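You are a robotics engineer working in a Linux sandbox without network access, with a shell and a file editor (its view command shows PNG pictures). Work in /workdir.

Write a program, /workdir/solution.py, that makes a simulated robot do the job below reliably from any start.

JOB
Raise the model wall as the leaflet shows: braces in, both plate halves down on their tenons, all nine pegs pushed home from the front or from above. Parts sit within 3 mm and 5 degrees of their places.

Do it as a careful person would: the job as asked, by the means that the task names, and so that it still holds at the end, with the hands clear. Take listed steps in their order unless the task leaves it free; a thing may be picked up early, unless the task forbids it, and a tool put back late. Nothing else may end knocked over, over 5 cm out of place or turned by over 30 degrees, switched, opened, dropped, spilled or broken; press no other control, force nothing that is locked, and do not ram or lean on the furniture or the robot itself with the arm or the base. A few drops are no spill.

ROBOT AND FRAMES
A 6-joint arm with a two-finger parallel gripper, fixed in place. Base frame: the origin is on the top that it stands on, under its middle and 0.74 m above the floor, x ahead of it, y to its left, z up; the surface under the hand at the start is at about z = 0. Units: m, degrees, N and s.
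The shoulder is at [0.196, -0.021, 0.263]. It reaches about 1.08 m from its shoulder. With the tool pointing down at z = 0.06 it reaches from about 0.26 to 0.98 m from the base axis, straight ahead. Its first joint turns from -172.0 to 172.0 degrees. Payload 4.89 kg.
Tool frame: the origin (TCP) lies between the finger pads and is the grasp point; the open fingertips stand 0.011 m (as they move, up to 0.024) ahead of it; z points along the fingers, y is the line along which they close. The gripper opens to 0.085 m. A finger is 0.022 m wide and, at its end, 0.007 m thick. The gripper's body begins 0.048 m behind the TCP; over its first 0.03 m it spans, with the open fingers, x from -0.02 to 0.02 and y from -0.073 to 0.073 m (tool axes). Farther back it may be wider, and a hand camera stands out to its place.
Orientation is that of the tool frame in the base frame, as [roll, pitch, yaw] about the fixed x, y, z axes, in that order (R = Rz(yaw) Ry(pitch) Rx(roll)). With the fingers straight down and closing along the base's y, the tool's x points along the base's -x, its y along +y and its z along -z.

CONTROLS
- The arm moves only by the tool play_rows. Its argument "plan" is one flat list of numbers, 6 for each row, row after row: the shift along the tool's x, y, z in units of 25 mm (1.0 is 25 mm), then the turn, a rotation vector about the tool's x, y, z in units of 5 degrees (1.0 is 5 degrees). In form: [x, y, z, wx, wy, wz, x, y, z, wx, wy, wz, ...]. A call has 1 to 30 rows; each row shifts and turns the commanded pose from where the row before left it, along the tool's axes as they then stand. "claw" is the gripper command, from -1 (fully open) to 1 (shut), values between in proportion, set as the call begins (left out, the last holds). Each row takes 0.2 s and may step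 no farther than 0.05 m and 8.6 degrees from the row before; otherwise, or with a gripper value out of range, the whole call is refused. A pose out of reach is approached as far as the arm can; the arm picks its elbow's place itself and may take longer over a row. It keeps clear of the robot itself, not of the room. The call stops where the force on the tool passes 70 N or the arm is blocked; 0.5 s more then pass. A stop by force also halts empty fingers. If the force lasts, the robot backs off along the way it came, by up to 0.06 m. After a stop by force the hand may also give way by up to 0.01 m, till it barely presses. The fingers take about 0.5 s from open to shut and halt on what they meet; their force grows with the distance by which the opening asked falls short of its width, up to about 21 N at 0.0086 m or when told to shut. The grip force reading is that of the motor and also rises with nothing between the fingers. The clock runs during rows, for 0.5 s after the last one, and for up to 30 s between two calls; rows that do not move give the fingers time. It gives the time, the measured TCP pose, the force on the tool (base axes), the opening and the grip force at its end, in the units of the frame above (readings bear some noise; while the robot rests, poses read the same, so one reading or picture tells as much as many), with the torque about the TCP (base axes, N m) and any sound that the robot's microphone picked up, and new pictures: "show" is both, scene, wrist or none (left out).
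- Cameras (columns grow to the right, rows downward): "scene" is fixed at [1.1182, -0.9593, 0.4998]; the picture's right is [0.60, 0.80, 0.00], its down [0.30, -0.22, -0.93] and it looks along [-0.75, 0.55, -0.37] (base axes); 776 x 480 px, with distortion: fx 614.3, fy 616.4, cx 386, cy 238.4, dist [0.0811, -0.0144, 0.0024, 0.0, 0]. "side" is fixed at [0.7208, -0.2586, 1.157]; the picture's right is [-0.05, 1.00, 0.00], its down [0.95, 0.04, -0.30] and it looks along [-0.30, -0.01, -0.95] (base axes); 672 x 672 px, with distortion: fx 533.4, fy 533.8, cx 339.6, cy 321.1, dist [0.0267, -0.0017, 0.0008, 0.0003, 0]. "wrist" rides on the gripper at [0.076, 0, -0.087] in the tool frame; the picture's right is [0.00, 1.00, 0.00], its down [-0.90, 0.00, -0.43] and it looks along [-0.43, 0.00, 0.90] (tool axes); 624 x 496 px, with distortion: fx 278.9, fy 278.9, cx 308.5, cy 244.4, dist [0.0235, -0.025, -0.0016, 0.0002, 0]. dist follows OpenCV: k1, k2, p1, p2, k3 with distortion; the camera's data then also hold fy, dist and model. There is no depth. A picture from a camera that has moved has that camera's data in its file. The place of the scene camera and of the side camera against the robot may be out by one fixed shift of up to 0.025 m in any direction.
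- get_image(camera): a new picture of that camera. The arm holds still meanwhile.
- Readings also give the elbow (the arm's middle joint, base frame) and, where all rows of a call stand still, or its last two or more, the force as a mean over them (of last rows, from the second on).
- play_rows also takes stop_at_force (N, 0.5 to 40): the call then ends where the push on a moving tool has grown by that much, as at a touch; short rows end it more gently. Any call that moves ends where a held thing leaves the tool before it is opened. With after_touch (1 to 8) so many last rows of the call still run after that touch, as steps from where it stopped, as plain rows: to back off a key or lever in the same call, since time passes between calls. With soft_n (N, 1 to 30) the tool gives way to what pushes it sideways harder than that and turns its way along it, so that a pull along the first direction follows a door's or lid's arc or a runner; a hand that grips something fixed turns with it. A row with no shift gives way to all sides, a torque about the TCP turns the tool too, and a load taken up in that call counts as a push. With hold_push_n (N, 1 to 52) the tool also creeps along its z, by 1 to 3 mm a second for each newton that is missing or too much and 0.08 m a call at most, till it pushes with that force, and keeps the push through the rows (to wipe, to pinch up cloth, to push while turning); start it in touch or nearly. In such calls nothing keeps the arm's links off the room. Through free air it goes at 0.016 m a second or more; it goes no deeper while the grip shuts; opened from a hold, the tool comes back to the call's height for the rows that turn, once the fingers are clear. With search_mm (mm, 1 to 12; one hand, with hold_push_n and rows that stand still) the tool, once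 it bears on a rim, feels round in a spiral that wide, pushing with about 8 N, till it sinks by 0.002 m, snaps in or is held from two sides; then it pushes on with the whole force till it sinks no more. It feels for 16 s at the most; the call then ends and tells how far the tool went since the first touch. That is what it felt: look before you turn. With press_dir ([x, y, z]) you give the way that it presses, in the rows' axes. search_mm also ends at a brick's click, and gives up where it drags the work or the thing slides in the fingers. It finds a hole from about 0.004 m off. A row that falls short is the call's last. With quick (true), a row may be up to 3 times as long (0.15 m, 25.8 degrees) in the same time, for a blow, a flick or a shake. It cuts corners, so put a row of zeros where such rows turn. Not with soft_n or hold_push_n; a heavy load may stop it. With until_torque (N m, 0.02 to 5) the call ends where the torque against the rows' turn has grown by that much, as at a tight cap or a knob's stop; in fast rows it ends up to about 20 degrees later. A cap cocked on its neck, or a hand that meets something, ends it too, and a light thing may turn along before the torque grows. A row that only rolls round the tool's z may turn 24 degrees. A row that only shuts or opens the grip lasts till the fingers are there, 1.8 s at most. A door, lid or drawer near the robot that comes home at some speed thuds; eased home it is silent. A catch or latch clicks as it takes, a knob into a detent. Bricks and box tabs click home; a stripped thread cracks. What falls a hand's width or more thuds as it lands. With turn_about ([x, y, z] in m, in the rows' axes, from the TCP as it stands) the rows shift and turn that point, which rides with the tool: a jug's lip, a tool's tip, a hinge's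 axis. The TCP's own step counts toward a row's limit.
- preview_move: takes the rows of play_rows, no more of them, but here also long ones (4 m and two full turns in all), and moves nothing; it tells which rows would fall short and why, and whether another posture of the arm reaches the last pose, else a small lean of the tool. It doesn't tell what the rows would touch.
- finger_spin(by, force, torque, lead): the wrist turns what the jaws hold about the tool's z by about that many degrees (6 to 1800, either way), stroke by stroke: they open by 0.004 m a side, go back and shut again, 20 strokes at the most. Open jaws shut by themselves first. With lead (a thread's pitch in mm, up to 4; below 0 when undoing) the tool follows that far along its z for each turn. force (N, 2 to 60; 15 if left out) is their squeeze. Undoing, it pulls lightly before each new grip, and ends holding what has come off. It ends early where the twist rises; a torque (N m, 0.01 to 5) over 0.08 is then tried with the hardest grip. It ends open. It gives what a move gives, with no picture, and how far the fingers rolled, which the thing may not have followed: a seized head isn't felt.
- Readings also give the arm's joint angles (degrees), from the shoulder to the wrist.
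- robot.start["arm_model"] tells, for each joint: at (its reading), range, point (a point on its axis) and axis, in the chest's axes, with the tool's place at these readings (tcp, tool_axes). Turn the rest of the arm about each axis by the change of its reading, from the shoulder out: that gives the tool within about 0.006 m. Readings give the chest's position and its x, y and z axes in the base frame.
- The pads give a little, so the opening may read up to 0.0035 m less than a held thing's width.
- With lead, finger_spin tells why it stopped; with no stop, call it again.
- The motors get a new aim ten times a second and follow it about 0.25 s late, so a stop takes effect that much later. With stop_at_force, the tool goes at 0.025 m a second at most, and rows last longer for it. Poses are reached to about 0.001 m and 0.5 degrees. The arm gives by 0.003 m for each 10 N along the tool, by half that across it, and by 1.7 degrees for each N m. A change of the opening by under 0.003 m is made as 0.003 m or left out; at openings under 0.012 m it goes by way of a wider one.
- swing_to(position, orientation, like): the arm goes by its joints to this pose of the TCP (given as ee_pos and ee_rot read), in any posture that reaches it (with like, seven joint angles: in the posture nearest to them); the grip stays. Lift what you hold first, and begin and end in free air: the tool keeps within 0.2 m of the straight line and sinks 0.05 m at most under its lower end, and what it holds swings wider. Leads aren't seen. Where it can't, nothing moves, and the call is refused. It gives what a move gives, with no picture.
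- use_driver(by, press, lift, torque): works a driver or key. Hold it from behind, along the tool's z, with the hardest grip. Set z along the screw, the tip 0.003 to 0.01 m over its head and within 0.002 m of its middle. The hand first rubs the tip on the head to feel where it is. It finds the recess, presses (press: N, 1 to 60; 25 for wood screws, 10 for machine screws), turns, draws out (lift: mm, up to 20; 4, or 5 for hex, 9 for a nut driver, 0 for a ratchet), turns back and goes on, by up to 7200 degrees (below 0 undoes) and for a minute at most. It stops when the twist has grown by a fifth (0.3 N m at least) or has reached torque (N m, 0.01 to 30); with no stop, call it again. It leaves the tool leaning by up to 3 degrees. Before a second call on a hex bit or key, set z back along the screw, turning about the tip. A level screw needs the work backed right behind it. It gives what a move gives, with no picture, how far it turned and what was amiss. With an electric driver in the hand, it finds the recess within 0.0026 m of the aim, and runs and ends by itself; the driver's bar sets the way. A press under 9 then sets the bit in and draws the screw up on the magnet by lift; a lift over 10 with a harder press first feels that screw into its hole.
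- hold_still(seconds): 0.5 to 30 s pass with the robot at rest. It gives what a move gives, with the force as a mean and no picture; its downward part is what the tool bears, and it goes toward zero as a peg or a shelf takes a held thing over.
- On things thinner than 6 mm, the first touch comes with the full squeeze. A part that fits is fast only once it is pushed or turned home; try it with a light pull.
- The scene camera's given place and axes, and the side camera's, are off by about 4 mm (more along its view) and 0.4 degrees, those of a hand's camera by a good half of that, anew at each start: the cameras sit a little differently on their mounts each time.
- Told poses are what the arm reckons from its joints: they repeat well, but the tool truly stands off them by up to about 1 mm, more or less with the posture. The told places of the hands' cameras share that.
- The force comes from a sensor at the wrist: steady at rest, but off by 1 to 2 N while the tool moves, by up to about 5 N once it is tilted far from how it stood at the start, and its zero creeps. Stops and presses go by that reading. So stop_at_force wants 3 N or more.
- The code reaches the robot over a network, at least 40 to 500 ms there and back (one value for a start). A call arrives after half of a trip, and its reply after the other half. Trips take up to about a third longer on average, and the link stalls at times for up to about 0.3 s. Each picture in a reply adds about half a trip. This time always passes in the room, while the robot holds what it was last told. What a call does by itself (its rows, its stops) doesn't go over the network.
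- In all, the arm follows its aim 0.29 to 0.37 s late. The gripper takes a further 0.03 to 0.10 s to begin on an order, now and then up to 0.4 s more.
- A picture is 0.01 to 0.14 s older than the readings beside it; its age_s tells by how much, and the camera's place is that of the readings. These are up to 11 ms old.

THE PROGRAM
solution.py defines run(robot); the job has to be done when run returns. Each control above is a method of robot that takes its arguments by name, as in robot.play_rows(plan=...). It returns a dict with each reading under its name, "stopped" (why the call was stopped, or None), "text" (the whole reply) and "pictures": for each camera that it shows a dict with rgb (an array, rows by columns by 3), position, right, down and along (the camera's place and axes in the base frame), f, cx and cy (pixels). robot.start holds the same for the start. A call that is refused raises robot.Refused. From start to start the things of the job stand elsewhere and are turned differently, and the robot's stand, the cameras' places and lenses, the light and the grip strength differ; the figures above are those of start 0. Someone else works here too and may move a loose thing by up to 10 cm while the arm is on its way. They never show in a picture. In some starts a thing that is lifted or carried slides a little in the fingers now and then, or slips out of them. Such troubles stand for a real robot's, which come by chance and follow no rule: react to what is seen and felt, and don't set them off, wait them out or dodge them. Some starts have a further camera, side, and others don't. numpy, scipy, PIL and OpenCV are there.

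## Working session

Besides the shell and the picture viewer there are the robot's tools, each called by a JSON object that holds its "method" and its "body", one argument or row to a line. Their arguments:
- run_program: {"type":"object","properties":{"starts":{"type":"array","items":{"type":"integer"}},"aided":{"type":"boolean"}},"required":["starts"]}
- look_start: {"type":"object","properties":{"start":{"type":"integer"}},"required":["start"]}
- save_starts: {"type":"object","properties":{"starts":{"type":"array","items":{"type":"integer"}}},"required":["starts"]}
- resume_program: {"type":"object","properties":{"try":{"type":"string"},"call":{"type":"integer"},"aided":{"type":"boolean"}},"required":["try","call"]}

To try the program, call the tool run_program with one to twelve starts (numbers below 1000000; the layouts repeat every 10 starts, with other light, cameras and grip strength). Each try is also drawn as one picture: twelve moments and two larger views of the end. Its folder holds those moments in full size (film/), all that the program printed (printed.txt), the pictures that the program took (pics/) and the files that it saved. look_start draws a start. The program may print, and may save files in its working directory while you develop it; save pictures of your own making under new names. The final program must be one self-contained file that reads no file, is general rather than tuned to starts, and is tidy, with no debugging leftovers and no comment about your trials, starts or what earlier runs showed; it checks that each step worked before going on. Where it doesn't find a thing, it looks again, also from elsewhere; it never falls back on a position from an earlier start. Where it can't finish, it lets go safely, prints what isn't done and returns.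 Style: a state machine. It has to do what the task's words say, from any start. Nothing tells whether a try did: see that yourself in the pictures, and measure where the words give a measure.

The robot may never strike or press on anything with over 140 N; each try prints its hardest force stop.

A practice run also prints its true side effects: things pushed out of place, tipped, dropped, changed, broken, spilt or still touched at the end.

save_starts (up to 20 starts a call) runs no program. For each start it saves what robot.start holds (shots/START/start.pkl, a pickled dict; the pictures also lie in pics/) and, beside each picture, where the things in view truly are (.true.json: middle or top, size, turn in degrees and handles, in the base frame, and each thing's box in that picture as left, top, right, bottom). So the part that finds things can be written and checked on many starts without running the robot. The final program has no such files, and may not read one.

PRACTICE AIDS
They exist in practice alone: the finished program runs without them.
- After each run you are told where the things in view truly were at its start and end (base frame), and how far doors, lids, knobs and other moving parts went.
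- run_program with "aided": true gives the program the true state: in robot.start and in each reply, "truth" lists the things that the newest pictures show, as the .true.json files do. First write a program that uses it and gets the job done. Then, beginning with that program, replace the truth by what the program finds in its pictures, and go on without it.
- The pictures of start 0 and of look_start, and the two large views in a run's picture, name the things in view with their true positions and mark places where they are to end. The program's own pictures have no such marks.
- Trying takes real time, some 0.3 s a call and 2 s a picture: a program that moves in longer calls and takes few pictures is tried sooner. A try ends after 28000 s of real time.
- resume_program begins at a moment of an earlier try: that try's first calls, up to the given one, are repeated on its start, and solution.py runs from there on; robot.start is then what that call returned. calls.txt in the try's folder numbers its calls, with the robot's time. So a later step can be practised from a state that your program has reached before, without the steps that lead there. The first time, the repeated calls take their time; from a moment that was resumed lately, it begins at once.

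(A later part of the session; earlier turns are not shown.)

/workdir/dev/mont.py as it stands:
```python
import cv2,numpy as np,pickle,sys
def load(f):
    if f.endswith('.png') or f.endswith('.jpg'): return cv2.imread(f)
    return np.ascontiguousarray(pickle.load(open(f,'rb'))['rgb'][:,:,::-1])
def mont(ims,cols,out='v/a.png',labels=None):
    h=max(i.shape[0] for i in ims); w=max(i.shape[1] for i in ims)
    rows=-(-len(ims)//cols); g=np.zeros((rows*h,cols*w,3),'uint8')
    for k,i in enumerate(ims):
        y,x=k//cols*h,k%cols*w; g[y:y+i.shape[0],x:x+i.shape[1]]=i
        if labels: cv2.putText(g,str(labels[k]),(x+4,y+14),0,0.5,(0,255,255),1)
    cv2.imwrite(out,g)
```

```bash
cd /workdir && cat src/70_arm.py src/80_bench.py
```

```text
# ---------------------------------------------------------------- the arm

class Trouble(Exception):
    """A step didn't go as planned."""


class Slipped(Trouble):
    """What the hand held has left it."""


class Amiss(Trouble):
    """What has been built doesn't look as it should."""


class Arm:
    """Moves the tool through poses, and keeps what the robot last told."""

    def __init__(self, robot):
        self.robot = robot
        self.kinematics = Kinematics(robot.start)
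        self.read(robot.start)
        self.aim = self.tool
        self.camera = HandCamera(inverse(self.tool) @ camera_pose(robot.start["pictures"]["wrist"]))

    def read(self, reply):
        self.reply = reply
        self.tool = pose(reply["ee_pos"], Rotation.from_euler("xyz", reply["ee_rot"], degrees=True).as_matrix())
        self.force, self.moment = np.array(reply["ft_force"]), np.array(reply["moment"])
        self.opening = reply["grip_width"]

    def rows(self, poses):
        steps = [inverse(A) @ B for A, B in zip([self.aim] + poses, poses)]
        return [float(v) for step in steps for v in np.append(step[:3, 3] / 0.025, rotvec(step) / DEG / 5)]

    def can_follow(self, poses):
        """Asks the robot whether it would get through these poses."""
        some = poses[::-1][::1 + (len(poses) - 1) // 30][::-1]
        try:
            return not self.robot.preview_move(plan=self.rows(some)).get("would fall short")
        except self.robot.Refused:
            return False

    def play(self, poses, rest=0, **options):
        """Runs through the poses; returns why the robot stopped short, if it did."""
        poses = list(poses)
        poses += [poses[-1] if poses else self.aim] * rest
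        for first in range(0, len(poses), 30):
            chunk, last = poses[first:first + 30], first + 30 >= len(poses)
            self.read(self.robot.play_rows(plan=self.rows(chunk), **{k: v for k, v in options.items() if last or k != "show"}))
            stopped = self.reply["stopped"] or next((words for words in ("out of reach", "leant on something") if words in self.reply["text"]), None)
            if stopped:
                self.aim = self.tool if "now the measured one" in stopped else self.nearest([self.aim] + chunk)
                if "left the tool" in stopped:
                    raise Slipped("the part slipped out of the fingers")
                return stopped
            self.aim = chunk[-1]
        return None

    def nearest(self, poses):
        """The pose on a path that the tool has got to."""
        fine = [T for A, B in zip(poses, poses[1:]) for T in [A] + line(A, B, 0.3 * MM, 0.2)]
        best = min(fine, key=lambda T: np.dot(apart(T, self.tool), (1, 0.002)))
        return best if np.dot(apart(best, self.tool), (1, 0.002)) < 0.01 else self.tool

    def grip(self, opening):
        """Sets the fingers to an opening; 0 is the hardest grip."""
        claw = np.interp(opening, (0, 7.9 * MM, 47.2 * MM, 71.9 * MM, FULL_OPENING), (1, 0.8, -0.1, -0.7, -1))
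        self.play([], rest=6, claw=float(claw))

    def picture(self):
        return View(self.robot.get_image(camera="wrist")["pictures"]["wrist"], self.camera, self.tool, self.opening)

    def move(self, poses, **options):
        """A move through free air that ends at rest. The commanded pose drifts, so it is taken anew from the readings."""
        way = [self.aim, *poses]
        stopped = self.play(poses, rest=2, **options)
        if stopped:
            reached = np.argmin([apart(T, self.tool)[0] for T in way])
            self.play(path([self.aim] + way[max(reached - 2, 0):reached][::-1], 0.01), rest=1)
            raise Trouble(stopped)
        self.aim = pose((self.aim[:3, 3] + self.tool[:3, 3]) / 2, self.aim[:3, :3] @ spin(0.3 * rotvec(inverse(self.aim) @ self.tool)))

    def look(self, poses=()):
        """Ends such a move with a picture of the hand's camera."""
        self.move(poses, show="wrist")
        return View(self.reply["pictures"]["wrist"], self.camera, self.tool, self.opening)

    def settle(self, goal, points, way):
        """Brings points that ride with the tool to where the goal has them, closely in all but the given direction."""
        for allowed in (0.45, 0.5, 0.6, 0.8, np.inf):
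            self.move(line(self.aim, goal, 0.012, 4))
            misses = np.cross(apply(self.tool, points) - apply(goal, points), way)
            if np.linalg.norm(misses, axis=1).max() < allowed * MM and apart(self.tool, goal)[1] < allowed:
                break
            # The arm ignores very small steps, so it comes again from farther off.
            self.play([moved(self.aim, -2 * MM * way) @ turn(EX, 0.5)], rest=1)

    def feed(self, way, distance, force, course=None):
        """Advances step by step till the tool has gone the distance or pushes with this force.

        It goes straight, unless a course gives the pose for each distance along the way.
        """
        start, origin, free = self.aim, self.tool[:3, 3], self.force
        ahead = 0.0
        while ahead < distance + force * 0.4 * MM + 2 * MM:
            left = distance - (self.tool[:3, 3] - origin) @ way
            if left < 0.5 * MM or (free - self.force) @ way > force or np.linalg.norm(self.force - free) > force + 15:
                break
            ahead += np.clip(left, 1 * MM, 2.5 * MM)
            if self.play([course(ahead) if course else moved(start, ahead * way)], rest=1):
                break

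# ---------------------------------------------------------------- looking about and getting about

KIT = {BLOCK: 1, POST: 3, BRACE: 4, LOWER: 1, UPPER: 1, PEG: 9}
# How far a part can sit off the wall's own pose, about the points that lead it in (mm, degrees).
PLAY = {POST: (0.4, 0.4, 0.4, 0.8, 0.8, 0.3), BRACE: (0.7, 0.7, 0.7, 1.5, 1.5, 1.5), PEG: (0.4, 0.4, 0.4, 1, 1, 1),
        LOWER: (1, 1, 1, 0.6, 0.4, 0.4), UPPER: (1, 1, 1, 0.6, 0.4, 0.4)}


class Bench:
    """The arm in the room: it travels, looks, and keeps the room's things up to date."""

    def __init__(self, robot):
        self.arm = Arm(robot)
        self.room = Room(self.arm.kinematics)
        self.sill = self.wall = None
        self.built = {}  # Each thing in the wall, and its pose in the wall's frame.
        self.stocked = []  # The pegs that stand in their block.

    # ---- getting about

    def route(self, goal):
        """A clear route; a load stays over the bench, and off the wall, if it can."""
        arm, load = self.arm, self.room.held

        def margins(tools):
            points = np.array([apply(inverse(self.wall) @ tool, load.centre) for tool in tools])
            return np.array([bench_margin(points), SILL.distance(points * (1, 1, 0)).min()])

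        def keeping(count):
            return lambda tools: not load or (margins(tools) > np.minimum(0.08, margins([arm.aim, goal]) - 0.02))[:count].all()

        for room, kept in [(0.02, 2), (0.02, 1), (0.008, 1), (0.012, 0)] if load else [(0.02, 0), (0.008, 0)]:
            for route in itertools.islice(self.room.routes(arm.aim, goal, arm.opening, room, keeping(kept)), 8):
                if arm.can_follow(route):
                    return route
        return None

    def travel(self, goal):
        """Goes to the goal by a clear route and takes a picture there."""
        poses = self.route(goal)
        if poses is None:
            raise Trouble("no clear route")
        return self.arm.look(poses)

    def viewpoints(self, target, distance, sight, heading):
        """Poses of the tool that show the target, with their cost.

        The camera should look along sight, with its picture's bottom towards heading (None: any way).
        """
        kinematics = self.arm.kinematics
        here = kinematics.joints(self.arm.reply)
        outward = unit((target - kinematics.base) * (1, 1, 0))
        upright = axes(sight, (outward if heading is None else heading) - 0.3 * EZ)
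        leans = [(0, 0)] + [(size, way) for size in (12, 25, 40) for way in range(0, 360, 60)]
        for (size, way), roll, farther in itertools.product(leans, (0, 20, -20, 45, -45, 90, -90, 135, -135), (1, 1.25, 1.7)):
            frame = pose(target, upright) @ turn(leaning(EX, EY, way), size) @ turn(EZ, roll - 90)
            tool = frame @ shift(z=-distance * farther) @ turn(EX, -14) @ inverse(self.arm.camera.mount)
            q = kinematics.solve(tool)
            if q is not None and kinematics.slack(q) > 8:
                yield size / 12 + abs(roll) / (200 if heading is None else 25) + 8 * (farther - 1) + np.abs(q - here).max(), tool

    def view(self, target, distance, sight=-EZ, heading=None):
        """A picture of the target from the best place that the arm can get to."""
        options = sorted(self.viewpoints(target, distance, unit(sight), heading), key=lambda option: option[0])
        clear = (tool for _, tool in options if self.room.clearance(tool, self.arm.opening, self.room.held) > 0.025)
        for tool in itertools.islice(clear, 6):
            poses = self.route(tool)
            if poses is not None:
                return self.arm.look(poses)
        raise Trouble("no place to look from")

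    def wall_views(self, *requests):
        """Such pictures, with target, distance, sight and heading in the wall's frame; those that can't be had are left out."""
        wall, views = self.sill.pose, []
        for point, distance, sight, heading in requests:
            with contextlib.suppress(Trouble):
                views.append(self.view(apply(wall, np.array(point)), distance, wall[:3, :3] @ sight,
                                       None if heading is None else wall[:3, :3] @ heading))
        return views

    def place_views(self, place, aside=0.0):
        """A picture across the way in, which shows how deep a part sits."""
        sight = 0.45 * EY - EZ if place.way[1] else EY - 0.45 * EZ
        return self.wall_views((apply(place.seat, place.shape.centre), 0.2, sight + aside * EX, -EY))

    def sweep(self):
        return self.wall_views(*[((x, -0.05, 0), 0.48, -EZ, -EY) for x in (0.4, 0.12, -0.16, -0.44)])

    # ---- what stands and lies about

    def find_sill(self, distance):
        arm, base = self.arm, self.arm.kinematics.base
        arm.play(line(arm.aim, moved(arm.aim, max(0.0, 0.42 - arm.aim[2, 3]) * EZ), 0.04), claw=-1.0)
        for bearing in (-20, 20, -55, 55, 0, -85, 90):
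            target = base * (1, 1, 0) + 0.4 * leaning(EX, EY, bearing)
            view = self.view(target, distance, heading=unit(target - base))
            found = Finder([view], [], pose(target), (-0.45, 0.45, -0.45, 0.45), 5 * MM).find(SILL)
            if found and view.sees(apply(found[0].pose, SILL.outline), ()).mean() > 0.8:
                self.sill = found[0]
                self.room.things = [self.sill]
                self.room.fixtures[1:] = [Thing(LEAFLET, self.sill.pose)]
                return
        raise Trouble("the sill is nowhere to be seen")

    def calibrate(self):
        """Finds where the camera truly sits, from views of the sill from all sides."""
        stations = [(-0.12, EX * 0.6, -EX), (-0.1, EY * 0.7, -EY), (-0.08, -EX * 0.6, EX), (0.0, -EY * 0.3, -EY), (0.1, EY * 0.5, -EX)]
        views = self.wall_views(*[((x, 0, 0.04), 0.26, slant - EZ, heading) for x, slant, heading in stations])
        told = self.arm.camera.mount
        if len(views) < 3 or calibrate(self.sill, views).support < 0.6:
            self.arm.camera.mount = told
            raise Trouble("the sill doesn't look as it should")
        return views

    def survey(self, distance):
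        """Finds the sill from this distance, calibrates the camera and finds the loose parts."""
        self.find_sill(distance)
        near, far = self.calibrate(), self.sweep()
        self.built = {self.sill: pose()}
        finder = Finder(far, self.room.things, self.sill.pose, BENCH)
        for shape in (BLOCK, POST, BRACE, LOWER, UPPER):
            found = finder.find(shape, KIT[shape])
            finder.pass_over(found)
            self.room.things += found
        guesses = [Guess([thing], pose(thing.centre), (2, 2, 1.5, 0.3, 0.3, 1)) for thing in self.room.things]
        refine(guesses, near + far, self.room.things, farthest=0.7, play=0.3 * MM, free_mount=True)
        self.wall = self.sill.pose
        self.stock_pegs(far, 0.0)

    def loose(self, shape=None):
        return [t for t in self.room.things if t not in self.built and not t.held and shape in (None, t.shape)]

    def missing(self):
        """A shape for each thing of the kit that isn't accounted for."""
        return [shape for shape in KIT for _ in range(KIT[shape] - sum(thing.shape is shape for thing in self.room.things))]

    def forget(self, thing):
        for gone in [thing] + (self.stocked if thing.shape is BLOCK else []):
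            self.room.things.remove(gone)
            self.built.pop(gone, None)
        self.stocked = [peg for peg in self.stocked if peg in self.room.things]
        if self.room.held is thing:
            self.room.held = None

    def standing(self, peg, views):
        """How clearly the views show a peg in its hole of the block."""
        return self.fit([Thing(PEG, peg.pose)], views, peg.pose, (0.5, 0.5, 0.5, 0.5, 0.5, 0.5), farthest=0.7).support

    def free_holes(self):
        """The poses that a peg would have in the block's empty holes."""
        holes = itertools.product((-BLOCK_PITCH, 0, BLOCK_PITCH), (-BLOCK_PITCH, 0, BLOCK_PITCH), [BLOCK_TOP])
        poses = [block.pose @ pose(np.array(hole) * MM) for hole in holes for block in self.loose(BLOCK)]
        return [T for T in poses if not any(overlap(Thing(PEG, T), peg, 0.0) for peg in self.loose(PEG))]

    def stock_pegs(self, views, least):
        """Puts the missing pegs down to those holes of the block where they show best, if they show this clearly."""
        shown = {peg: self.standing(peg, views) for peg in (Thing(PEG, hole) for hole in self.free_holes())}
        found = [peg for peg in sorted(shown, key=shown.get, reverse=True)[:self.missing().count(PEG)] if shown[peg] >= least]
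        self.stocked += found
        self.room.things += found

    def review(self, views):
        """Brings the larger loose things that these views show up to date, and forgets those that are gone."""
        for thing in self.loose():
            others = [other for other in self.room.things if other is not thing]
            showing = [view for view in views if view.sees(apply(thing.pose, thing.shape.outline), others).mean() > 0.6]
            if showing and thing.shape is not PEG and not self.still_there(thing, [max(showing, key=lambda view: view.worth(thing))], 0.7):
                self.forget(thing)

    def finder(self, views, shape, point, reach):
        """A finder for the bench around a point of the wall's frame."""
        extent = np.clip(np.repeat(point[:2], 2) + reach * np.array([-1, 1, -1, 1]), np.repeat(BENCH[::2], 2), np.repeat(BENCH[1::2], 2))
        return (PegFinder if shape is PEG else Finder)(views, self.room.things, self.wall, extent)

    def look_into(self, hint):
        """Looks closely at what may be a missing thing, and takes it up if it is."""
        point, shape = apply(inverse(self.wall), hint.centre), hint.shape
        sights = (-EZ, 0.3 * EX - 0.2 * np.sign(point[1]) * EY - EZ)
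        views = self.wall_views(*[(point, max(0.22, 2.2 * shape.radius), sight, None) for sight in sights])
        found = self.finder(views, shape, point, 2 * shape.radius + 0.03).find(shape, fallen=True) if views else []
        for thing in found:
            thing.pose = flat(thing) if shape is PEG and thing.centre[2] < 10 * MM else thing.pose
        self.room.things += found
        if found and shape is BLOCK:
            self.stock_pegs(views, 0.4)

    def lookouts(self, spot, bearing):
        """Views for a search, each lot with the middle and the reach of its patch. With a bearing, all the bench is seen from near by."""
        if spot is not None:
            spot = np.clip(apply(inverse(self.wall), spot), (BENCH[0], BENCH[2], 0), (BENCH[1], BENCH[3], 0))
            yield self.wall_views((spot, 0.4, -EZ, None)), spot, 0.3
        for block in self.loose(BLOCK) if PEG in self.missing() else ():
            point = apply(inverse(self.wall), block.centre)
            yield self.wall_views(*[(point, 0.25, slant * EX - EZ, None) for slant in (0.3, -0.3)]), point, 0.16
        if self.missing():
            yield self.sweep(), np.zeros(3), 1.0
        patches = [np.array([x, y, 0]) for y in (-0.13, 0.13) for x in np.linspace(-0.48, 0.48, 6)] if bearing is not None else []
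        for point in sorted(patches, key=lambda point: 0 if spot is None else np.linalg.norm(point - spot)):
            if self.missing():
                yield self.wall_views((point, 0.3, 0.25 * leaning(EX, EY, bearing) - 2.5 * point[1] * EY - EZ, None)), point, 0.25

    def search(self, spot, bearing):
        """Looks for what is missing: around the spot, at the block, and over the whole bench."""
        for views, point, reach in self.lookouts(spot, bearing):
            self.review(views)
            if views and PEG in self.missing():
                self.stock_pegs(views, 0.6)
            for shape in KIT:
                if views and shape in self.missing():
                    for hint in self.finder(views, shape, point, reach).find(shape, 3, fallen=True, least=0.45):
                        if shape in self.missing() and self.room.gap(hint.centre[None], self.room.fixtures) > 0:
                            self.look_into(hint)

    # ---- measuring

    def fit(self, things, views, frame, spread, farthest=0.35):
        if not views:
            raise Trouble("no place to look from")
        guess = Guess(things, frame, spread)
        scan(guess, views, self.room.things, farthest + 0.1)
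        refine([guess], views, self.room.things, farthest)
        return guess

    def still_there(self, thing, views, farthest=0.35):
        """Measures a loose thing anew; false if the views don't show it near its known pose."""
        together = self.loose(BLOCK) + self.stocked if thing.shape is BLOCK else [thing]
        guess = self.fit(together, views, pose(thing.centre), (2.5, 2.5, 1.5, 0.2, 0.2, min(4, 0.15 / thing.shape.radius)), farthest)
        there = guess.support >= (0.45 if thing.shape is PEG else 0.6)
        if not there:
            guess.set(np.zeros(6))
        return there

    def fit_load(self, view):
        """Measures how the held part sits between the pads, where it may have slid or swung."""
        load, pads = self.room.held, shift(z=fingertip(view.opening) - 10 * MM)
        support, found = 0.0, load.pose
        for play in (1.5, 4, 9):
            guess = self.fit([load], [view], pads, (play, 0.5, play, 0.5, play, 0.5))
            if guess.support > support + 0.07 and guess.samples > 36:
                support, found = guess.support, load.pose
            guess.set(np.zeros(6))
            if support > 0.75:
                break
        if support < 0.55:
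            raise Trouble("the part doesn't sit in the fingers as it should")
        load.pose = found

    def fit_wall(self, views, place):
        """Places all that is built as the arm now reckons it near this place."""
        for thing, seat in self.built.items():
            thing.pose = self.wall @ seat
        standing = [thing for thing in self.built if thing is not place.part]
        if self.fit(standing, views, self.wall @ pose(place.tips.mean(0)), (1.5, 2, 1.5, 0.15, 0.15, 0.15)).support < 0.4:
            raise Amiss("the wall doesn't look as it should")

    def fit_seated(self, place, views, travel=0.0):
        """Measures a part in its place, where its depth is in doubt by about this travel (mm); tells how clearly it shows."""
        spread = np.array(PLAY[place.shape], float) + travel * np.append(np.abs(place.way), [0, 0, 0])
        return self.fit([place.part], views, self.sill.pose @ pose(place.tips.mean(0)), spread).support

    def fit_hosts(self, views, place):
        for host in place.hosts:
            if self.fit_seated(host, views) < 0.45:
                raise Amiss(f"{host.name} doesn't show where it belongs")

    def fit_joint(self, views, place):
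        """Measures the wall and then, unless there are several, the part that takes this place's part."""
        self.fit_wall(views, place)
        if len(place.hosts) == 1:
            self.fit_hosts(views, place)

    def remember(self, part):
        self.built[part] = inverse(self.sill.pose) @ part.pose

    def seat(self, place):
        """The pose of a place's seat as its hosts now stand."""
        back = inverse(self.sill.pose)
        points = place.tips + 18 * MM * EZ * (len(place.hosts) > 1)
        offsets = np.array([apply(back @ host.part.pose @ inverse(host.seat), point) - point
                            for host, point in zip(place.hosts, points)] or [np.zeros(3)])
        if len(offsets) == 1:
            return self.sill.pose @ pose(offsets[0]) @ place.seat
        slope, offset = np.polyfit(points[:, 0], offsets[:, 1], 1)
        middle = (offsets[:, 0].min() + offsets[:, 0].max()) / 2
        return self.sill.pose @ shift(middle, offset) @ turn(EZ, slope / DEG) @ place.seat
```

```bash
cd /workdir && cat src/60_room.py src/30_hand.py; cat dev/hooks.py dev/trace.py dev/drops.py dev/mk.sh dev/tr.sh
```

```text
# ---------------------------------------------------------------- clearances and routes

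STAND = Shape([box(-130, 160, -280, 120, 0, 105), box(-140, -40, -230, -130, 105, 1200)], step=8 * MM)
# All the room behind the wall's left half that the leaning leaflet may take up (the wall's frame).
LEAFLET = Shape([[box(-580, 10, 125, 450, 0, 0)[0], box(-580, 10, 270, 450, 0, 290)[1]]], step=8 * MM)
BENCH = (-0.6, 0.6, -0.3, 0.3)  # From left to right and from front to back, in the wall's frame.


def bench_margin(points):
    """How far within the bench's edges these points of the wall's frame stay."""
    return min((points[..., :2] - BENCH[::2]).min(), (BENCH[1::2] - points[..., :2]).min())


def gripper_shape(opening, cache={}):
    key = round(opening / (0.5 * MM))
    if key not in cache:
        hulls = [hull_planes(np.reshape(s, (-1, 3)) * MM) for s in hand_solids(opening) + FITTINGS]
        cache[key] = hand_points(opening), hulls
    return cache[key]


def lowest_of_hand(tool, opening):
    return apply(tool, gripper_shape(opening)[0])[:, 2].min()


def capsule(a, b, radius):
    count = 2 + int(np.linalg.norm(b - a) / 0.03)
    return np.column_stack([np.linspace(a, b, count), np.full(count, radius)])


def spacing(a, b):
    """The least distance from points or spheres to spheres."""
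    return (np.linalg.norm(a[:, None, :3] - b[:, :3], axis=2) - a[:, 3:].sum(1, keepdims=True) - b[:, 3]).min()


class Room:
    """All that is known to stand about, and the ways through it."""

    FAR = 0.04
    DETOUR = np.array([15, 15, 15, 30, 30, 40]) * DEG
    LEVEL = -3 * MM  # The arm may reckon the bench's top to be this low.

    def __init__(self, kinematics):
        self.kinematics = kinematics
        self.things, self.held = [], None
        self.fixtures = [Thing(STAND, pose())]

    def links(self, q):
        """Rows of spheres: the column, the upper arm, the elbow, the forearm and its end, the wrist's two links and the flange."""
        normal, elbow, first, wrist, tool = self.kinematics.frames(q)
        base, z = self.kinematics.base, tool[:3, 2]
        second, end, along = first + self.kinematics.offset * normal, first + 0.007 * normal, unit(first - elbow)
        return [capsule(base - 0.12 * EZ, base + 0.02 * EZ, 0.09), capsule(base + 0.138 * normal, elbow + 0.138 * normal, 0.084),
                capsule(elbow + 0.02 * normal, elbow + 0.15 * normal, 0.07), capsule(elbow + 0.007 * normal, end, 0.049),
                capsule(end - 0.08 * along, end + 0.032 * along, 0.053), capsule(first - 0.015 * normal, second, 0.054),
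                capsule(second - 0.1 * (wrist - second), wrist, 0.054), capsule(wrist - 0.02 * z, wrist + 0.08 * z, 0.05)]

    def own_room(self, links, hand):
        """How far the arm is from where it refuses to come any nearer to itself."""
        column, upper_arm, _, forearm, _, wrist, _, flange = links
        return min(spacing(hand, np.vstack([column, upper_arm, forearm])), spacing(wrist, column), spacing(flange, forearm),
                   self.gap(wrist[:, :3], self.fixtures[:1], wrist[:, 3] + 3 * MM)) - 8 * MM

    def load_room(self, tool, load):
        """How far a held part stays from the arm."""
        links = self.links(self.kinematics.solve(tool))
        return spacing(apply(load.at(tool), load.shape.outline[::3]), np.vstack(links[:-1]))

    def gap(self, points, others, radii=0.0):
        """The least distance from points (or spheres) to the other things, up to FAR."""
        least = self.FAR
        radii = np.broadcast_to(radii, len(points))
        for other in others:
            local = apply(inverse(other.pose), points)
            outside = np.linalg.norm(np.maximum(np.abs(local - other.shape.centre) - other.shape.half, 0), axis=1)
            near = outside - radii < least
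            if near.any():
                least = min(least, (other.shape.distance(local[near]) - radii[near]).min())
        return least

    def hand_gap(self, tool, opening, others):
        points, hulls = gripper_shape(opening)
        points = apply(tool, points)
        others = [o for o in others if np.linalg.norm(o.centre - tool[:3, 3]) < o.shape.radius + 0.22]
        least = min(self.gap(points, others), points[:, 2].min() - self.LEVEL)
        if others and least < 0.02:
            local = apply(inverse(tool), np.vstack([apply(o.pose, o.shape.outline) for o in others]))
            local = local[(np.abs(local[:, :2]).max(1) < 0.11) & (local[:, 2] < 0.045)]
            for hull in hulls if len(local) else ():
                least = min(least, max((local @ hull[:, :3].T + hull[:, 3]).max(1).min(), least - 0.005))
        return least

    def load_gap(self, tool, load, others):
        T = load.at(tool)
        points = apply(T, load.shape.outline)
        others = [o for o in others if np.linalg.norm(o.centre - apply(T, load.shape.centre)) < o.shape.radius + load.shape.radius + self.FAR]
        least = min(self.gap(points, others), points[:, 2].min() - self.LEVEL)
        if others:
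            least = min(least, self.gap(np.vstack([apply(o.pose, o.shape.outline) for o in others]), [Thing(load.shape, T)]))
        return least

    def clearance(self, tool, opening, load=None, ignore=(), passing=False):
        """How near the arm, the hand and its load come to anything; far below zero if out of reach.

        The shoulder hardly strays from its course, so in passing a little room counts for more there.
        """
        q = self.kinematics.solve(tool)
        if q is None or self.kinematics.slack(q) < 1:
            return -1.0
        others = [t for t in self.things + self.fixtures if not t.held and t not in ignore]
        links = self.links(q)
        shoulder, moving = np.split(np.vstack(links[1:]), [3])
        least = min(self.gap(shoulder[:, :3], others, shoulder[:, 3]) * (6 if passing else 1),
                    self.gap(moving[:, :3], others, moving[:, 3]), (moving[:, 2] - moving[:, 3]).min(),
                    3 * self.own_room(links, apply(tool, gripper_shape(opening)[0][::6])), self.hand_gap(tool, opening, others))
        if load:
            least = min(least, self.load_gap(tool, load, others), self.load_room(tool, load))
        return least

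    def sweep(self, a, b):
        """The tool's poses from after one posture up to another, with the joints turning evenly."""
        count = 1
        while True:
            poses = [self.kinematics.tool(a + s * (b - a)) for s in np.linspace(0, 1, count + 1)]
            steps = np.array([apart(P, Q) for P, Q in zip(poses, poses[1:])]).max(0) / (0.04, 7.8)
            if steps.max() <= 1:
                return poses[1:]
            count = max(count + 1, int(count * steps.max()))

    def routes(self, A, B, opening, margin, wanted):
        """Clear ways from A to B: out along the fingers and up, across by the joints, and in again. Detours come last."""
        known, ways, rng = {}, [], np.random.default_rng(0)

        def clearance(T):
            key = np.round(T, 4).tobytes()
            if key not in known:
                known[key] = self.clearance(T, opening, self.held, passing=True)
            return known[key]

        def clear(poses, ends):
            """Near its ends a way may be as tight as these are."""
            return all(clearance(T) >= min([margin] + [clearance(E) - 0.002 + 0.1 * apart(T, E)[0] for E in ends])
                       for T in poses[len(poses) // 2:] + poses[:len(poses) // 2])

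        def legs(end):
            for back, up, aside in itertools.product((0, 0.06, 0.13), (0, 0.05, 0.11, 0.19, 0.28), (0 * EX, EX, EY, -EX, -EY)):
                behind = end @ shift(z=-back)
                poses = [end] + (line(end, behind, 0.02) if back else [])
                poses += line(behind, moved(behind, up * (EZ + 0.3 * aside)), 0.03) if up else []
                q = self.kinematics.solve(poses[-1])
                if q is not None and (up or not aside.any()):
                    yield back + up + 0.5 * aside.any(), poses, q

        def opens(leg):
            if id(leg) not in known:
                known[id(leg)] = clear(leg, leg[:1])
            return known[id(leg)]

        def open_ways():
            for (_, out, a), (_, back_in, b) in sorted(itertools.product(legs(A), legs(B)), key=lambda way: way[0][0] + way[1][0]):
                if opens(out) and opens(back_in):
                    ways.append((out, a, back_in, b))
                    yield ways[-1], 0

        def detours():
            for _ in range(300 if ways else 0):
                yield ways[rng.integers(len(ways))], rng.normal(size=6) * self.DETOUR

        for (out, a, back_in, b), aside in itertools.chain(itertools.islice(open_ways(), 250), detours()) if clearance(B) > 0 else ():
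            via = (a + b) / 2 + aside
            if self.kinematics.slack(via) > 1 and clear([self.kinematics.tool(via)], [A, B]):
                across = self.sweep(a, via) + self.sweep(via, b)
                between = [pose((P[:3, 3] + Q[:3, 3]) / 2, Q[:3, :3]) for P, Q in zip(across, across[1:])]
                if wanted(across) and clear(across, [A, B]) and clear(between, [A, B]):
                    yield out[1:] + across[:-1] + back_in[::-1]

# ---------------------------------------------------------------- the hand's shape (tool frame)

FULL_OPENING = 85 * MM
FITTINGS = [box(58, 98, -16, 16, -122, -80), box(-62, -30, -18, 18, -130, -82)]


def fingertip(opening):
    """How far the fingertips stand ahead of the TCP."""
    return np.sqrt((57.15 * MM) ** 2 - (opening / 2 - 5 * MM) ** 2) - 32.4 * MM


def hand_solids(opening):
    """Convex pieces (mm) that enclose the gripper; the two pads come first."""
    w, tip = opening / 2 / MM, fingertip(opening) / MM
    elbow_y, elbow_z = w + 25.5, tip - 90

    def section(half_x, y0, y1, z):
        return [(-half_x, y0, z), (half_x, y0, z), (half_x, y1, z), (-half_x, y1, z)]

    finger = [[section(11, w, w + 6.5, tip), section(11, w, w + 6.5, tip - 37.5)],
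              [section(7, w + 6.5, w + 12, tip - 6), section(8, w + 6.5, w + 14, tip - 40)],
              [section(13, w + 2, w + 14, tip - 38), section(13, w + 1.5, w + 14.5, tip - 46),
               section(18, 6, 20, -77)],
              [section(13, w + 8, w + 31, tip - 39), section(14, w + 8, w + 32, tip - 50),
               section(14, 25, max(elbow_y + 3, 63), min(elbow_z, -76)), section(14, 25, max(elbow_y, 50), -98)]]
    solids = [[[(x, s * y, z) for x, y, z in part] for part in solid] for solid in finger for s in (-1, 1)]
    solids.append([section(18, -32, 32, -54), section(37, -38, 38, -92), section(38, -38, 38, -150)])
    return solids


def hand_points(opening):
    """Points all over the gripper and its camera."""
    points = []
    for k, solid in enumerate(np.array(s, float) * MM for s in hand_solids(opening) + FITTINGS):
        spacing = (6 if k < 4 else 12) * MM
        for near, far in zip(solid, solid[1:]):
            count = int(np.ceil(np.linalg.norm(far - near, axis=1).max() / spacing))
            for section in np.linspace(near, far, count + 1):
                for a, b in zip(section, np.roll(section, 1, 0)):
                    points += list(np.linspace(a, b, int(np.ceil(np.linalg.norm(b - a) / (1.8 * spacing))), endpoint=False))
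    return np.array(points)


# ---- dev hooks
import pickle, time
np.set_printoptions(precision=2, suppress=True, linewidth=200)
LOG = []
TRUTH = [None]
_View_init = View.__init__
def _vi(self, picture, camera, tool, opening):
    _View_init(self, picture, camera, tool, opening)
    self.number = len(LOG); LOG.append(1)
    pickle.dump(dict(picture=picture, tool=tool, mount=camera.mount, opening=opening, truth=TRUTH[0]), open('view%03d.pkl' % self.number, 'wb'))
View.__init__ = _vi
def six(T):
    return np.concatenate([T[:3, 3] / MM, rotvec(T) / DEG])
import io
CALLS = [0]
VERBOSE = True
class Counting:
    def __init__(s, r): s.r = r; s.start = r.start; s.Refused = r.Refused
    def __getattr__(s, n):
        f = getattr(s.r, n)
        def g(**k):
            CALLS[0] += 1
            r = f(**k)
            if isinstance(r, dict) and r.get('truth'): TRUTH[0] = r['truth']
            if isinstance(r, dict) and (r.get('stopped') or 'out of reach' in r.get('text', '')) and VERBOSE: print('   !', CALLS[0], r['text'][:400].replace('\n', ' | '))
            if n == 'preview_move' and r.get('would fall short') and VERBOSE: print('   ? preview', CALLS[0], r['text'][:300].replace('\n', ' | '))
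            return r
        return g
def _registry():
    return [SILL, BLOCK, LOWER, UPPER, POST, BRACE, PEG, STAND, LEAFLET] + [g for s in (POST, BRACE, PEG, LOWER, UPPER) for g in GRIPS[s] + TURNING_GRIPS.get(s, [])]
def checkpoint(obj):
    reg = {id(o): k for k, o in enumerate(_registry())}
    G = globals()
    class P(pickle.Pickler):
        def persistent_id(s, o):
            if isinstance(o, Counting): return 'robot'
            if isinstance(o, type) and G.get(o.__name__) is o and o.__module__ == Thing.__module__: return 'cls:' + o.__name__
            return reg.get(id(o))
    P(open('state%04d.pkl' % CALLS[0], 'wb')).dump(obj)
def restore(path, robot):
    reg = _registry()
    G = globals()
    class U(pickle.Unpickler):
        def persistent_load(s, k): return robot if k == 'robot' else G[k[4:]] if isinstance(k, str) else reg[k]
    CALLS[0] = int(path[-8:-4])
    return U(open(path, 'rb')).load()
def save_fit(name, views, things):
    reg = _registry()
    pickle.dump(([v.number for v in views], [(reg.index(t.shape), t.pose, t.held) for t in things]), open('fit%03d_%s.pkl' % (views[-1].number, name), 'wb'))
def gx(g): return '%s s%.2f n%d' % ((g.x / np.repeat([MM, DEG], 3)).round(1), g.support, g.samples)

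# ---- dev trace of the Builder: goes to trace.txt; only setbacks are printed
import builtins, traceback
RESUME = None
REAL_CAP = 4500
_TRACE = []
def print(*a, **k):
    if not _TRACE: _TRACE.append(open('trace.txt', 'w'))
    builtins.print(*a, **k, file=_TRACE[0]); _TRACE[0].flush()
    if str(a[0]).startswith(('Setback', 'Not done', 'The wall', '##')): builtins.print(*a, **k)
NAMES = {SILL: 'sill', BLOCK: 'block', LOWER: 'lower', UPPER: 'upper', POST: 'post', BRACE: 'brace', PEG: 'peg'}
def r1(x): return np.round(x, 1) + 0.0
BUILDER = []
def inwall(T):
    b = BUILDER[0].bench
    T = inverse(b.wall if b.wall is not None else b.sill.pose if b.sill else np.eye(4)) @ T
    return np.round(np.concatenate([T[:3, 3] / MM, Rotation.from_matrix(T[:3, :3]).as_euler('xyz', degrees=True)])).astype(int)
_fit = Bench.fit
def _tfit(self, things, views, frame, spread, *a, **k):
    g = _fit(self, things, views, frame, spread, *a, **k)
    what = 'wall' if things[0].shape is SILL else NAMES[things[0].shape] + (' held' if things[0].held else '')
    rel = ''
    if len(things) == 1 and things[0] in self.built and what != 'wall':
        rel = str(r1(six(inverse(self.sill.pose @ pose(self.built[things[0]][:3, 3])) @ things[0].pose @ pose(rotation=self.built[things[0]][:3, :3].T))))
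    print('    fit', what, 'v%s' % [v.number for v in views], gx(g), rel)
    save_fit('x', views, self.room.things)
    return g
Bench.fit = _tfit
_find = Finder.find
def _tfind(self, shape, *a, **k):
    fit, log = self.fit, {}
    def logged(*a, **k):
        s, t = fit(*a, **k); log[t] = s; return s, t
    self.fit = logged; t0 = time.time()
    r = _find(self, shape, *a, **k); del self.fit
    print('    find', NAMES[shape], 'v%s' % [v.number for v in self.views], ['%s s%.2f' % (inwall(t.pose), log[t]) for t in r], 'others', r1(100 * np.array(sorted((s for t, s in log.items() if t not in r), reverse=True)[:4])), '%.0fs' % (time.time() - t0))
    save_fit('f', self.views, self.known + r)
    return r
Finder.find = _tfind
_feed = Arm.feed
def _tfeed(self, way, distance, force, *a, **k):
    R = BUILDER[0].bench.wall[:3, :3]; p0, f0 = self.tool[:3, 3], self.force; rows = []
    play = self.play
    def logged(*a, **k):
        s = play(*a, **k); rows.append(((self.tool[:3, 3] - p0) @ way / MM, R.T @ (self.force - f0), s)); return s
    self.play = logged
    try: r = _feed(self, way, distance, force, *a, **k)
    finally:
        del self.play
        last = np.zeros(3); out = []
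        for n, (d, f, s) in enumerate(rows):
            if np.linalg.norm(f - last) > 1.5 or s or n == len(rows) - 1: out.append('%.1f:%d,%d,%d%s' % (d, *np.round(f), ' ' + s if s else '')); last = f
        print('    feed %.1f |' % (distance / MM), ' '.join(out))
    return r
Arm.feed = _tfeed
_lacking = Builder.lacking
def _tlack(self, T):
    r = _lacking(self, T); self.last_lack = r; return r
Builder.lacking = _tlack
_step = Builder.step
def _tstep(self, state):
    if state.__name__ in ('choose', 'search'): checkpoint(self)
    t0 = time.time(); self.last_lack = None; before = self.setbacks; t = self.arm.reply['t']; p0 = self.arm.tool
    print('%s [%s] call %d t %.0f' % (state.__name__, self.place.name if self.place else '', CALLS[0], t))
    r = _step(self, state)
    if self.setbacks > before:
        e = self.trouble
        if not isinstance(e, Trouble): print('## ' + ''.join(traceback.format_exception(e))[-600:])
        print('##   [%s] call %d, %.0f s and %.0f mm into the state, tool %s' % (self.place.name, CALLS[0], self.arm.reply['t'] - t, apart(p0, self.arm.tool)[0] / MM, inwall(self.arm.tool)[:3]))
        self.trouble = type(e)(str(e)) if isinstance(e, Trouble) else Trouble(str(e))
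    if self.last_lack is not None: print('    lacking %.1f' % (self.last_lack / MM))
    if state.__name__ == 'choose' and self.job: print('    job', self.job.place.name, inwall(self.job.part.pose), 'cost %.1f' % self.job.cost, 'berth %s' % inwall(self.job.berth) if self.job.berth is not None else '', '%.0fs' % (time.time() - t0))
    if state.__name__ == 'grasp': print('    width %.1f' % (self.arm.opening / MM))
    return r
Builder.step = _tstep
def run(robot):
    t0 = time.time()
    robot = Counting(robot)
    b = restore(RESUME, robot) if RESUME else Builder(robot)
    BUILDER[:] = [b]
    state = b.choose if RESUME else b.survey
    while state and time.time() - t0 < REAL_CAP: state = b.step(state)
    if state: print('## cut off by the dev cap')
    checkpoint(b)
    print('## %d calls, %.0f s real, %.0f s cpu, %.0f s robot' % (CALLS[0], time.time() - t0, time.process_time(), b.arm.reply['t']))

# ---- dev: forced drops, to exercise the recovery
DROP_P = {POST: 0.15, BRACE: 0.17, LOWER: 0.3, UPPER: 0.3, PEG: 0.3}
DROP = dict(left=None, rng=None, count=collections.Counter())
_play = Arm.play
def _dplay(self, poses, rest=0, **options):
    poses = list(poses)
    if DROP['left'] is not None and BUILDER[0].room.held and poses:
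        gone = np.cumsum([apart(A, B)[0] for A, B in zip([self.aim] + poses, poses)])
        if gone[-1] > DROP['left']:
            k = int(np.searchsorted(gone, DROP['left'])) + 1
            DROP['left'] = None
            _play(self, poses[:k])
            part = BUILDER[0].room.held
            print('    DROP', NAMES[part.shape], 'at', inwall(part.at(self.tool)))
            claw = np.interp(self.opening + 25 * MM, (0, 7.9 * MM, 47.2 * MM, 71.9 * MM, FULL_OPENING), (1, 0.8, -0.1, -0.7, -1))
            try: _play(self, poses[k:k + 1], rest=4, claw=float(claw))
            except Slipped: pass
            try: self.grip(0)
            except Slipped: pass
            raise Slipped('dropped on purpose')
        DROP['left'] -= gone[-1]
    return _play(self, poses, rest, **options)
Arm.play = _dplay
_tstep0 = Builder.step
def _dstep(self, state):
    if DROP['rng'] is None: DROP['rng'] = np.random.default_rng(int(self.arm.robot.start['pictures']['wrist']['rgb'].astype(int).sum()))
    if state.__name__ == 'lift' and self.job.berth is None:
        shape = self.room.held.shape
        if DROP['rng'].uniform() < DROP_P[shape] and DROP['count'][shape] < (3 if shape is PEG else 1):
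            DROP['left'] = DROP['rng'].uniform(0.02, 0.32); DROP['count'][shape] += 1
    elif state.__name__ != 'carry': DROP['left'] = None
    r = _tstep0(self, state)
    if state.__name__ == 'search' and TRUTH[0] and self.bench.wall is not None:
        W = inverse(self.bench.wall)
        for t in TRUTH[0]:
            if 'centre' in t:
                c = apply(W, np.array(t['centre'], float))
                near = min([np.linalg.norm(apply(W, o.centre) - c) for o in self.room.things])
                if near > 0.008: print('    truth unmatched', t['name'], np.round(c / MM), t.get('yaw'), 'nearest %.0f' % (near / MM))
    return r
Builder.step = _dstep
_print = print
def print(*a, **k):
    if str(a[0]).startswith(('Setback', '##   [')): a = (' ' + a[0],) + a[1:]
    _print(*a, **k)
#!/bin/bash
# dev/mk.sh [state.pkl] [extra.py]: traced build
cd /workdir; ./build.sh dev/hooks.py dev/trace.py $2
[ -n "$1" ] && echo "RESUME = '/workdir/$1'" >> solution.py
python3 -c "import solution"
#!/bin/bash
# dev/tr.sh RUN FROM COUNT: condensed trace from the first line that matches FROM
awk -v pat="$2" 'f||$0~pat{f=1;print}' /workdir/runs/$1/trace.txt | grep -vE "^    fit|lacking|^(lift|carry|present|release|check|approach|recover|back_out|insert) |width|^ ##" | head -${3:-40} | cut -c1-170
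```

```bash
cd /workdir && cat dev/util.py dev/t51.py dev/t44.py dev/showfit.py; grep -n "doesn't show" -B14 -A8 runs/032_start60/trace.txt | cut -c1-200 | head -60
```

```text
import sys,time,pickle,json,glob,os; sys.path.insert(0,'/workdir/dev')
from lib import *
from mont import mont
np.set_printoptions(precision=3,suppress=True,linewidth=200)
def from_truth(t):
    c=np.array(t['centre'],float); y=t['yaw']; n=t['name']
    if n=='model post': return Thing(POST,pose(c)@turn(EZ,y)@turn(EY,90)@shift(0,0,-.0695))
    if n=='knee brace': return Thing(BRACE,pose(c)@turn(EZ,y)@shift(0,.005,0))
    if n.startswith('lower'): return Thing(LOWER,pose((c[0],c[1],0))@turn(EZ,y)@shift(.0985,0,0))
    if n.startswith('upper'): return Thing(UPPER,pose((c[0],c[1],0))@turn(EZ,y)@shift(-.1085,0,0))
    return Thing(PEG,pose((c[0],c[1],.05))@turn(EZ,y))
def overlay(view,things,scale=2,crop=None,farthest=2):
    im=np.ascontiguousarray(view.image[:,:,::-1].astype(np.uint8))
    x0,y0,x1,y1=crop or (0,0,im.shape[1],im.shape[0])
    im=cv2.resize(im[y0:y1,x0:x1],None,fx=scale,fy=scale,interpolation=cv2.INTER_CUBIC)
    for t in things:
        e=Edges(t,view,things,farthest)
        if e.count:
            for p in view.project(apply(t.at(view.tool),e.point)):
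                q=((p-(x0,y0)+0.5)*scale-0.5)
                cv2.circle(im,(int(round(q[0]*8)),int(round(q[1]*8))),5,(255,0,255) if t.held else (0,255,0),-1,cv2.LINE_AA,3)
    return im
def load_views(run,numbers=None,calibrated=True):
    files=sorted(glob.glob(f'/workdir/runs/{run}/view*.pkl'))
    if numbers is not None: files=[f'/workdir/runs/{run}/view{k:03d}.pkl' for k in numbers]
    ds=[pickle.load(open(f,'rb')) for f in files]
    cam=HandCamera(ds[-1]['mount'])
    return [View(d['picture'],cam,d['tool'] if 'tool' in d else camera_pose(d['picture'])@inverse(d['told']),d['opening']) for d in ds]
def six(T): return np.concatenate([T[:3,3]/MM,rotvec(T)/DEG])
def rpy(T): return np.concatenate([T[:3,3]/MM,Rotation.from_matrix(T[:3,:3]).as_euler('xyz',degrees=True)])
SH=[SILL, BLOCK, LOWER, UPPER, POST, BRACE, PEG]
def why(room,tool,opening,ignore=(),load=None):
    K=room.kinematics; q=K.solve(tool)
    if q is None: return 'no ik'
    others=[t for t in room.things+room.fixtures if not t.held and t not in ignore]; m=np.vstack(room.links(q)[1:])
    names={SILL:'sill',BLOCK:'block',LOWER:'lower',UPPER:'upper',POST:'post',BRACE:'brace',PEG:'peg',STAND:'stand',LEAFLET:'leaflet'}
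    r=[(room.gap(m[:,:3],[o],m[:,3]),'arm-'+names[o.shape]) for o in others]+[(room.hand_gap(tool,opening,[o]),'hand-'+names[o.shape]) for o in others]
    if load: r+=[(room.load_gap(tool,load,[o]),'load-'+names[o.shape]) for o in others]
    r+=[(room.own_room(room.links(q),apply(tool,gripper_shape(opening)[0][::6])),'self')]
    r.sort(); return np.round(q/DEG).astype(int).tolist(),round(room.clearance(tool,opening,load,ignore)*1e3,1),[(round(a*1e3,1),b) for a,b in r[:2]]
import lib as _lib
def load_state(path):
    G=vars(_lib); reg=[SILL, BLOCK, LOWER, UPPER, POST, BRACE, PEG, STAND, LEAFLET] + [g for s in (POST, BRACE, PEG, LOWER, UPPER) for g in GRIPS[s] + TURNING_GRIPS.get(s, [])]
    class U(pickle.Unpickler):
        def persistent_load(s,k): return None if k=='robot' else G[k[4:]] if isinstance(k,str) else reg[k]
    return U(open(path,'rb')).load()
def residuals(thing,view,things,farthest=.35,least=4):
    e=Edges(thing,view,things,farthest)
    if not e.count: return
    pts,grad,miss,clear=e.match(3)
    T=thing.at(view.tool); g=grad@T[:3,:3]
    key=[tuple(np.round(np.concatenate([p-t*(p@t),t])*[1e3,1e3,1e3,1,1,1],1)) for p,t in zip(e.point,[thing.shape.tangent[np.flatnonzero((thing.shape.point==p).all(1))[0]] for p in e.point])]
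    for k in sorted(set(key)):
        m=np.array([x==k for x in key])&(clear>.2)
        if m.sum()>=least:
            gm=g[m].mean(0); d=np.median(miss[m])
            print('  at',np.round(e.point[m].mean(0)*1e3,1),'t',np.array(k[3:]),'n',m.sum(),'rim' if e.rim[m][0] else 'crease' if e.crease[m][0] else 'sil','px %.2f sd %.2f'%(d,miss[m].std()),'mm',np.round(gm/(gm@gm)*d*1e3,2))
from util import *
for f in sys.argv[1:]:
    b=load_state(f); W=b.bench.wall; b.choose(); j=b.job; T=j.part.pose@j.grip.taking
    print(f,np.round(rpy(inverse(W)@j.part.pose)),'grip',np.round(j.grip.taking[:3,3]*1e3,1),'z in part',np.round(j.grip.taking[:3,2],2),'tool z',np.round(T[:3,2],2),'y',np.round(T[:3,1],2),'open',j.opening,'low',round(lowest_of_hand(T,j.opening)*1e3,1),round(lowest_of_hand(T,.013)*1e3,1), 'part low',round(j.part.lowest*1e3,1))
from util import *
b=load_state(sys.argv[1]); bench=b.bench; room=b.room; W=bench.wall
b.misses.clear()
print([(p.name,p.home) for p in b.places if not p.home])
for t in bench.loose():
    print({BLOCK:'block',PEG:'peg'}.get(t.shape), np.round(rpy(inverse(W)@t.pose)), t in bench.stocked)
place=[p for p in b.places if not p.home][0]
pl=b.planner
def judge(part):
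    out=[]
    for name,f in (('restock',lambda:pl.restocking(place,part,bench.free_holes())),('best',lambda:pl.best(place,[part])),('restage',lambda:pl.restaging(place,part)),('shove',lambda:pl.shoving(place,part,b.chance))):
        t0=time.time(); h=f(); out.append('%s %s %.0fs'%(name,h and round(h.cost,1),time.time()-t0))
        if h: break
    return ' | '.join(out)
for t in bench.loose(PEG):
    if t not in bench.stocked: print(np.round(rpy(inverse(W)@t.pose)),judge(t))
if len(sys.argv)>2:
    for t in bench.loose(PEG):
        if t not in bench.stocked: bench.forget(t)
    rng=np.random.default_rng(int(sys.argv[2])); B=inverse(W)@bench.loose(BLOCK)[0].pose
    n=0
    while n<int(sys.argv[3]):
        x,y=(B[:2,3]+rng.uniform(-.16,.12,2)) if n%2 else (rng.uniform(-.25,.35),rng.uniform(-.15,.1))
        yaw=rng.uniform(0,360)
        peg=Thing(PEG,W@shift(x,y)@turn(EZ,yaw)@resting(PEG,UNDERSIDES[PEG][0]))
        low=[t for t in room.things if t.shape is SILL]
        if room.gap(apply(peg.pose,PEG.outline),[t for t in room.things if t.shape is BLOCK])<0: continue
        if room.gap(apply(peg.pose,PEG.outline),low)<0:
            peg.pose=propped(peg,low)
            if peg.centre[2]>0.025 or room.gap(apply(peg.pose,PEG.outline),room.things)<-0.002: continue
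        room.things.append(peg); n+=1
        print(np.round(rpy(inverse(W)@pose(peg.centre))[:3]),round(yaw),judge(peg),flush=True)
        room.things.remove(peg)
from util import *
def load_fit(run,f):
    nums,things=pickle.load(open(f,'rb'))
    vs=load_views(run,nums)
    return vs,[Thing(SH[k],T,h) for k,T,h in things]
if __name__=='__main__':
    run=sys.argv[1]; ims=[]
    for pat in sys.argv[2:]:
        for f in sorted(glob.glob(f'/workdir/runs/{run}/fit{pat}*.pkl')):
            vs,things=load_fit(run,f)
            ims+=[overlay(v,things,1.3,farthest=.4) for v in vs]
    while len(ims)%2: ims.append(ims[0]*0)
    cv2.imwrite('/workdir/v/a.png',np.vstack([np.hstack(ims[i:i+2]) for i in range(0,len(ims),2)]))
833-    fit peg held v[192] [ 0.5  0.2 -0.6  0.2 -0.5 -0.1] s0.93 n133 
834-    fit wall v[191, 192] [ 0.6 -0.3  0.3  0.2  0.1  0.1] s0.83 n4099 
835-    fit upper v[191, 192] [ 0.1 -0.1  0.2  0.2 -0.1 -0.1] s0.93 n1004 [ 0.1  0.2 -0.2  0.2 -0.1 -0.1]
836-insert [peg 7] call 771 t 1574
837-    feed 53.4 | 17.2:0,0,2 22.8:-1,0,0 27.2:0,0,2 29.6:0,0,0 31.6:0,-1,2 34.0:1,-1,1 36.2:0,-2,2 38.3:0,-4,5 40.5:0,-4,8 42.0:0,-8,8 43.2:0,-10,7 44.7:0,-15,8
838-    fit peg held v[193] [-0.  -0.4  0.1 -0.1 -0.2 -0. ] s0.71 n41 
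839-    fit peg held v[193] [ 0.2 -0.3  0.  -0.1 -2.1  0. ] s0.74 n40 
840-    fit peg held v[193] [ 0.2 -0.3  0.  -0.1 -2.4  0. ] s0.74 n40 
841-    lacking 2.2
842-release [peg 7] call 793 t 1600
843-check [peg 7] call 796 t 1606
844-    fit wall v[194] [ 0.6  0.1  0.4 -0.1  0.1  0. ] s0.77 n1742 
845-    fit upper v[194] [ 0.   0.5 -0.1  0.5 -0.1 -0.3] s0.94 n466 [ 0.   1.3 -0.4  0.5 -0.1 -0.3]
846-    fit peg v[194] [ 0.1 -0.3 -0.   0.1 -0.1 -0.3] s0.46 n123 [-0.1 -2.5 -0.1  0.1 -0.1 -0.3]
847: Setback in check: peg 7 doesn't show where it belongs
848- ##   [peg 7] call 796, 0 s and 0 mm into the state, tool [ 81 -98 228]
849-    lacking 3.3
850-recover [peg 7] call 796 t 1606
851-inspect [peg 7] call 797 t 1608
852-    fit wall v[195] [ 0.8 -0.1  0.5 -0.1  0.1  0. ] s0.73 n1578 
853-    fit upper v[195] [-0.7  0.2  0.3  0.3 -0.  -0.3] s0.93 n514 [-0.7  0.9  0.2  0.3  0.  -0.3]
854-    fit peg v[195] [  0.9 -10.2   0.2  -1.3  -0.2  -0.7] s0.80 n128 [-0.2 -9.7  1.5 -1.3 -0.2 -0.7]
855-    fit peg v[195] [ 0.8 -2.  -0.   0.7 -0.3 -0.6] s0.90 n110 [-0.3 -9.5 -0.3  0.7 -0.3 -0.6]
```

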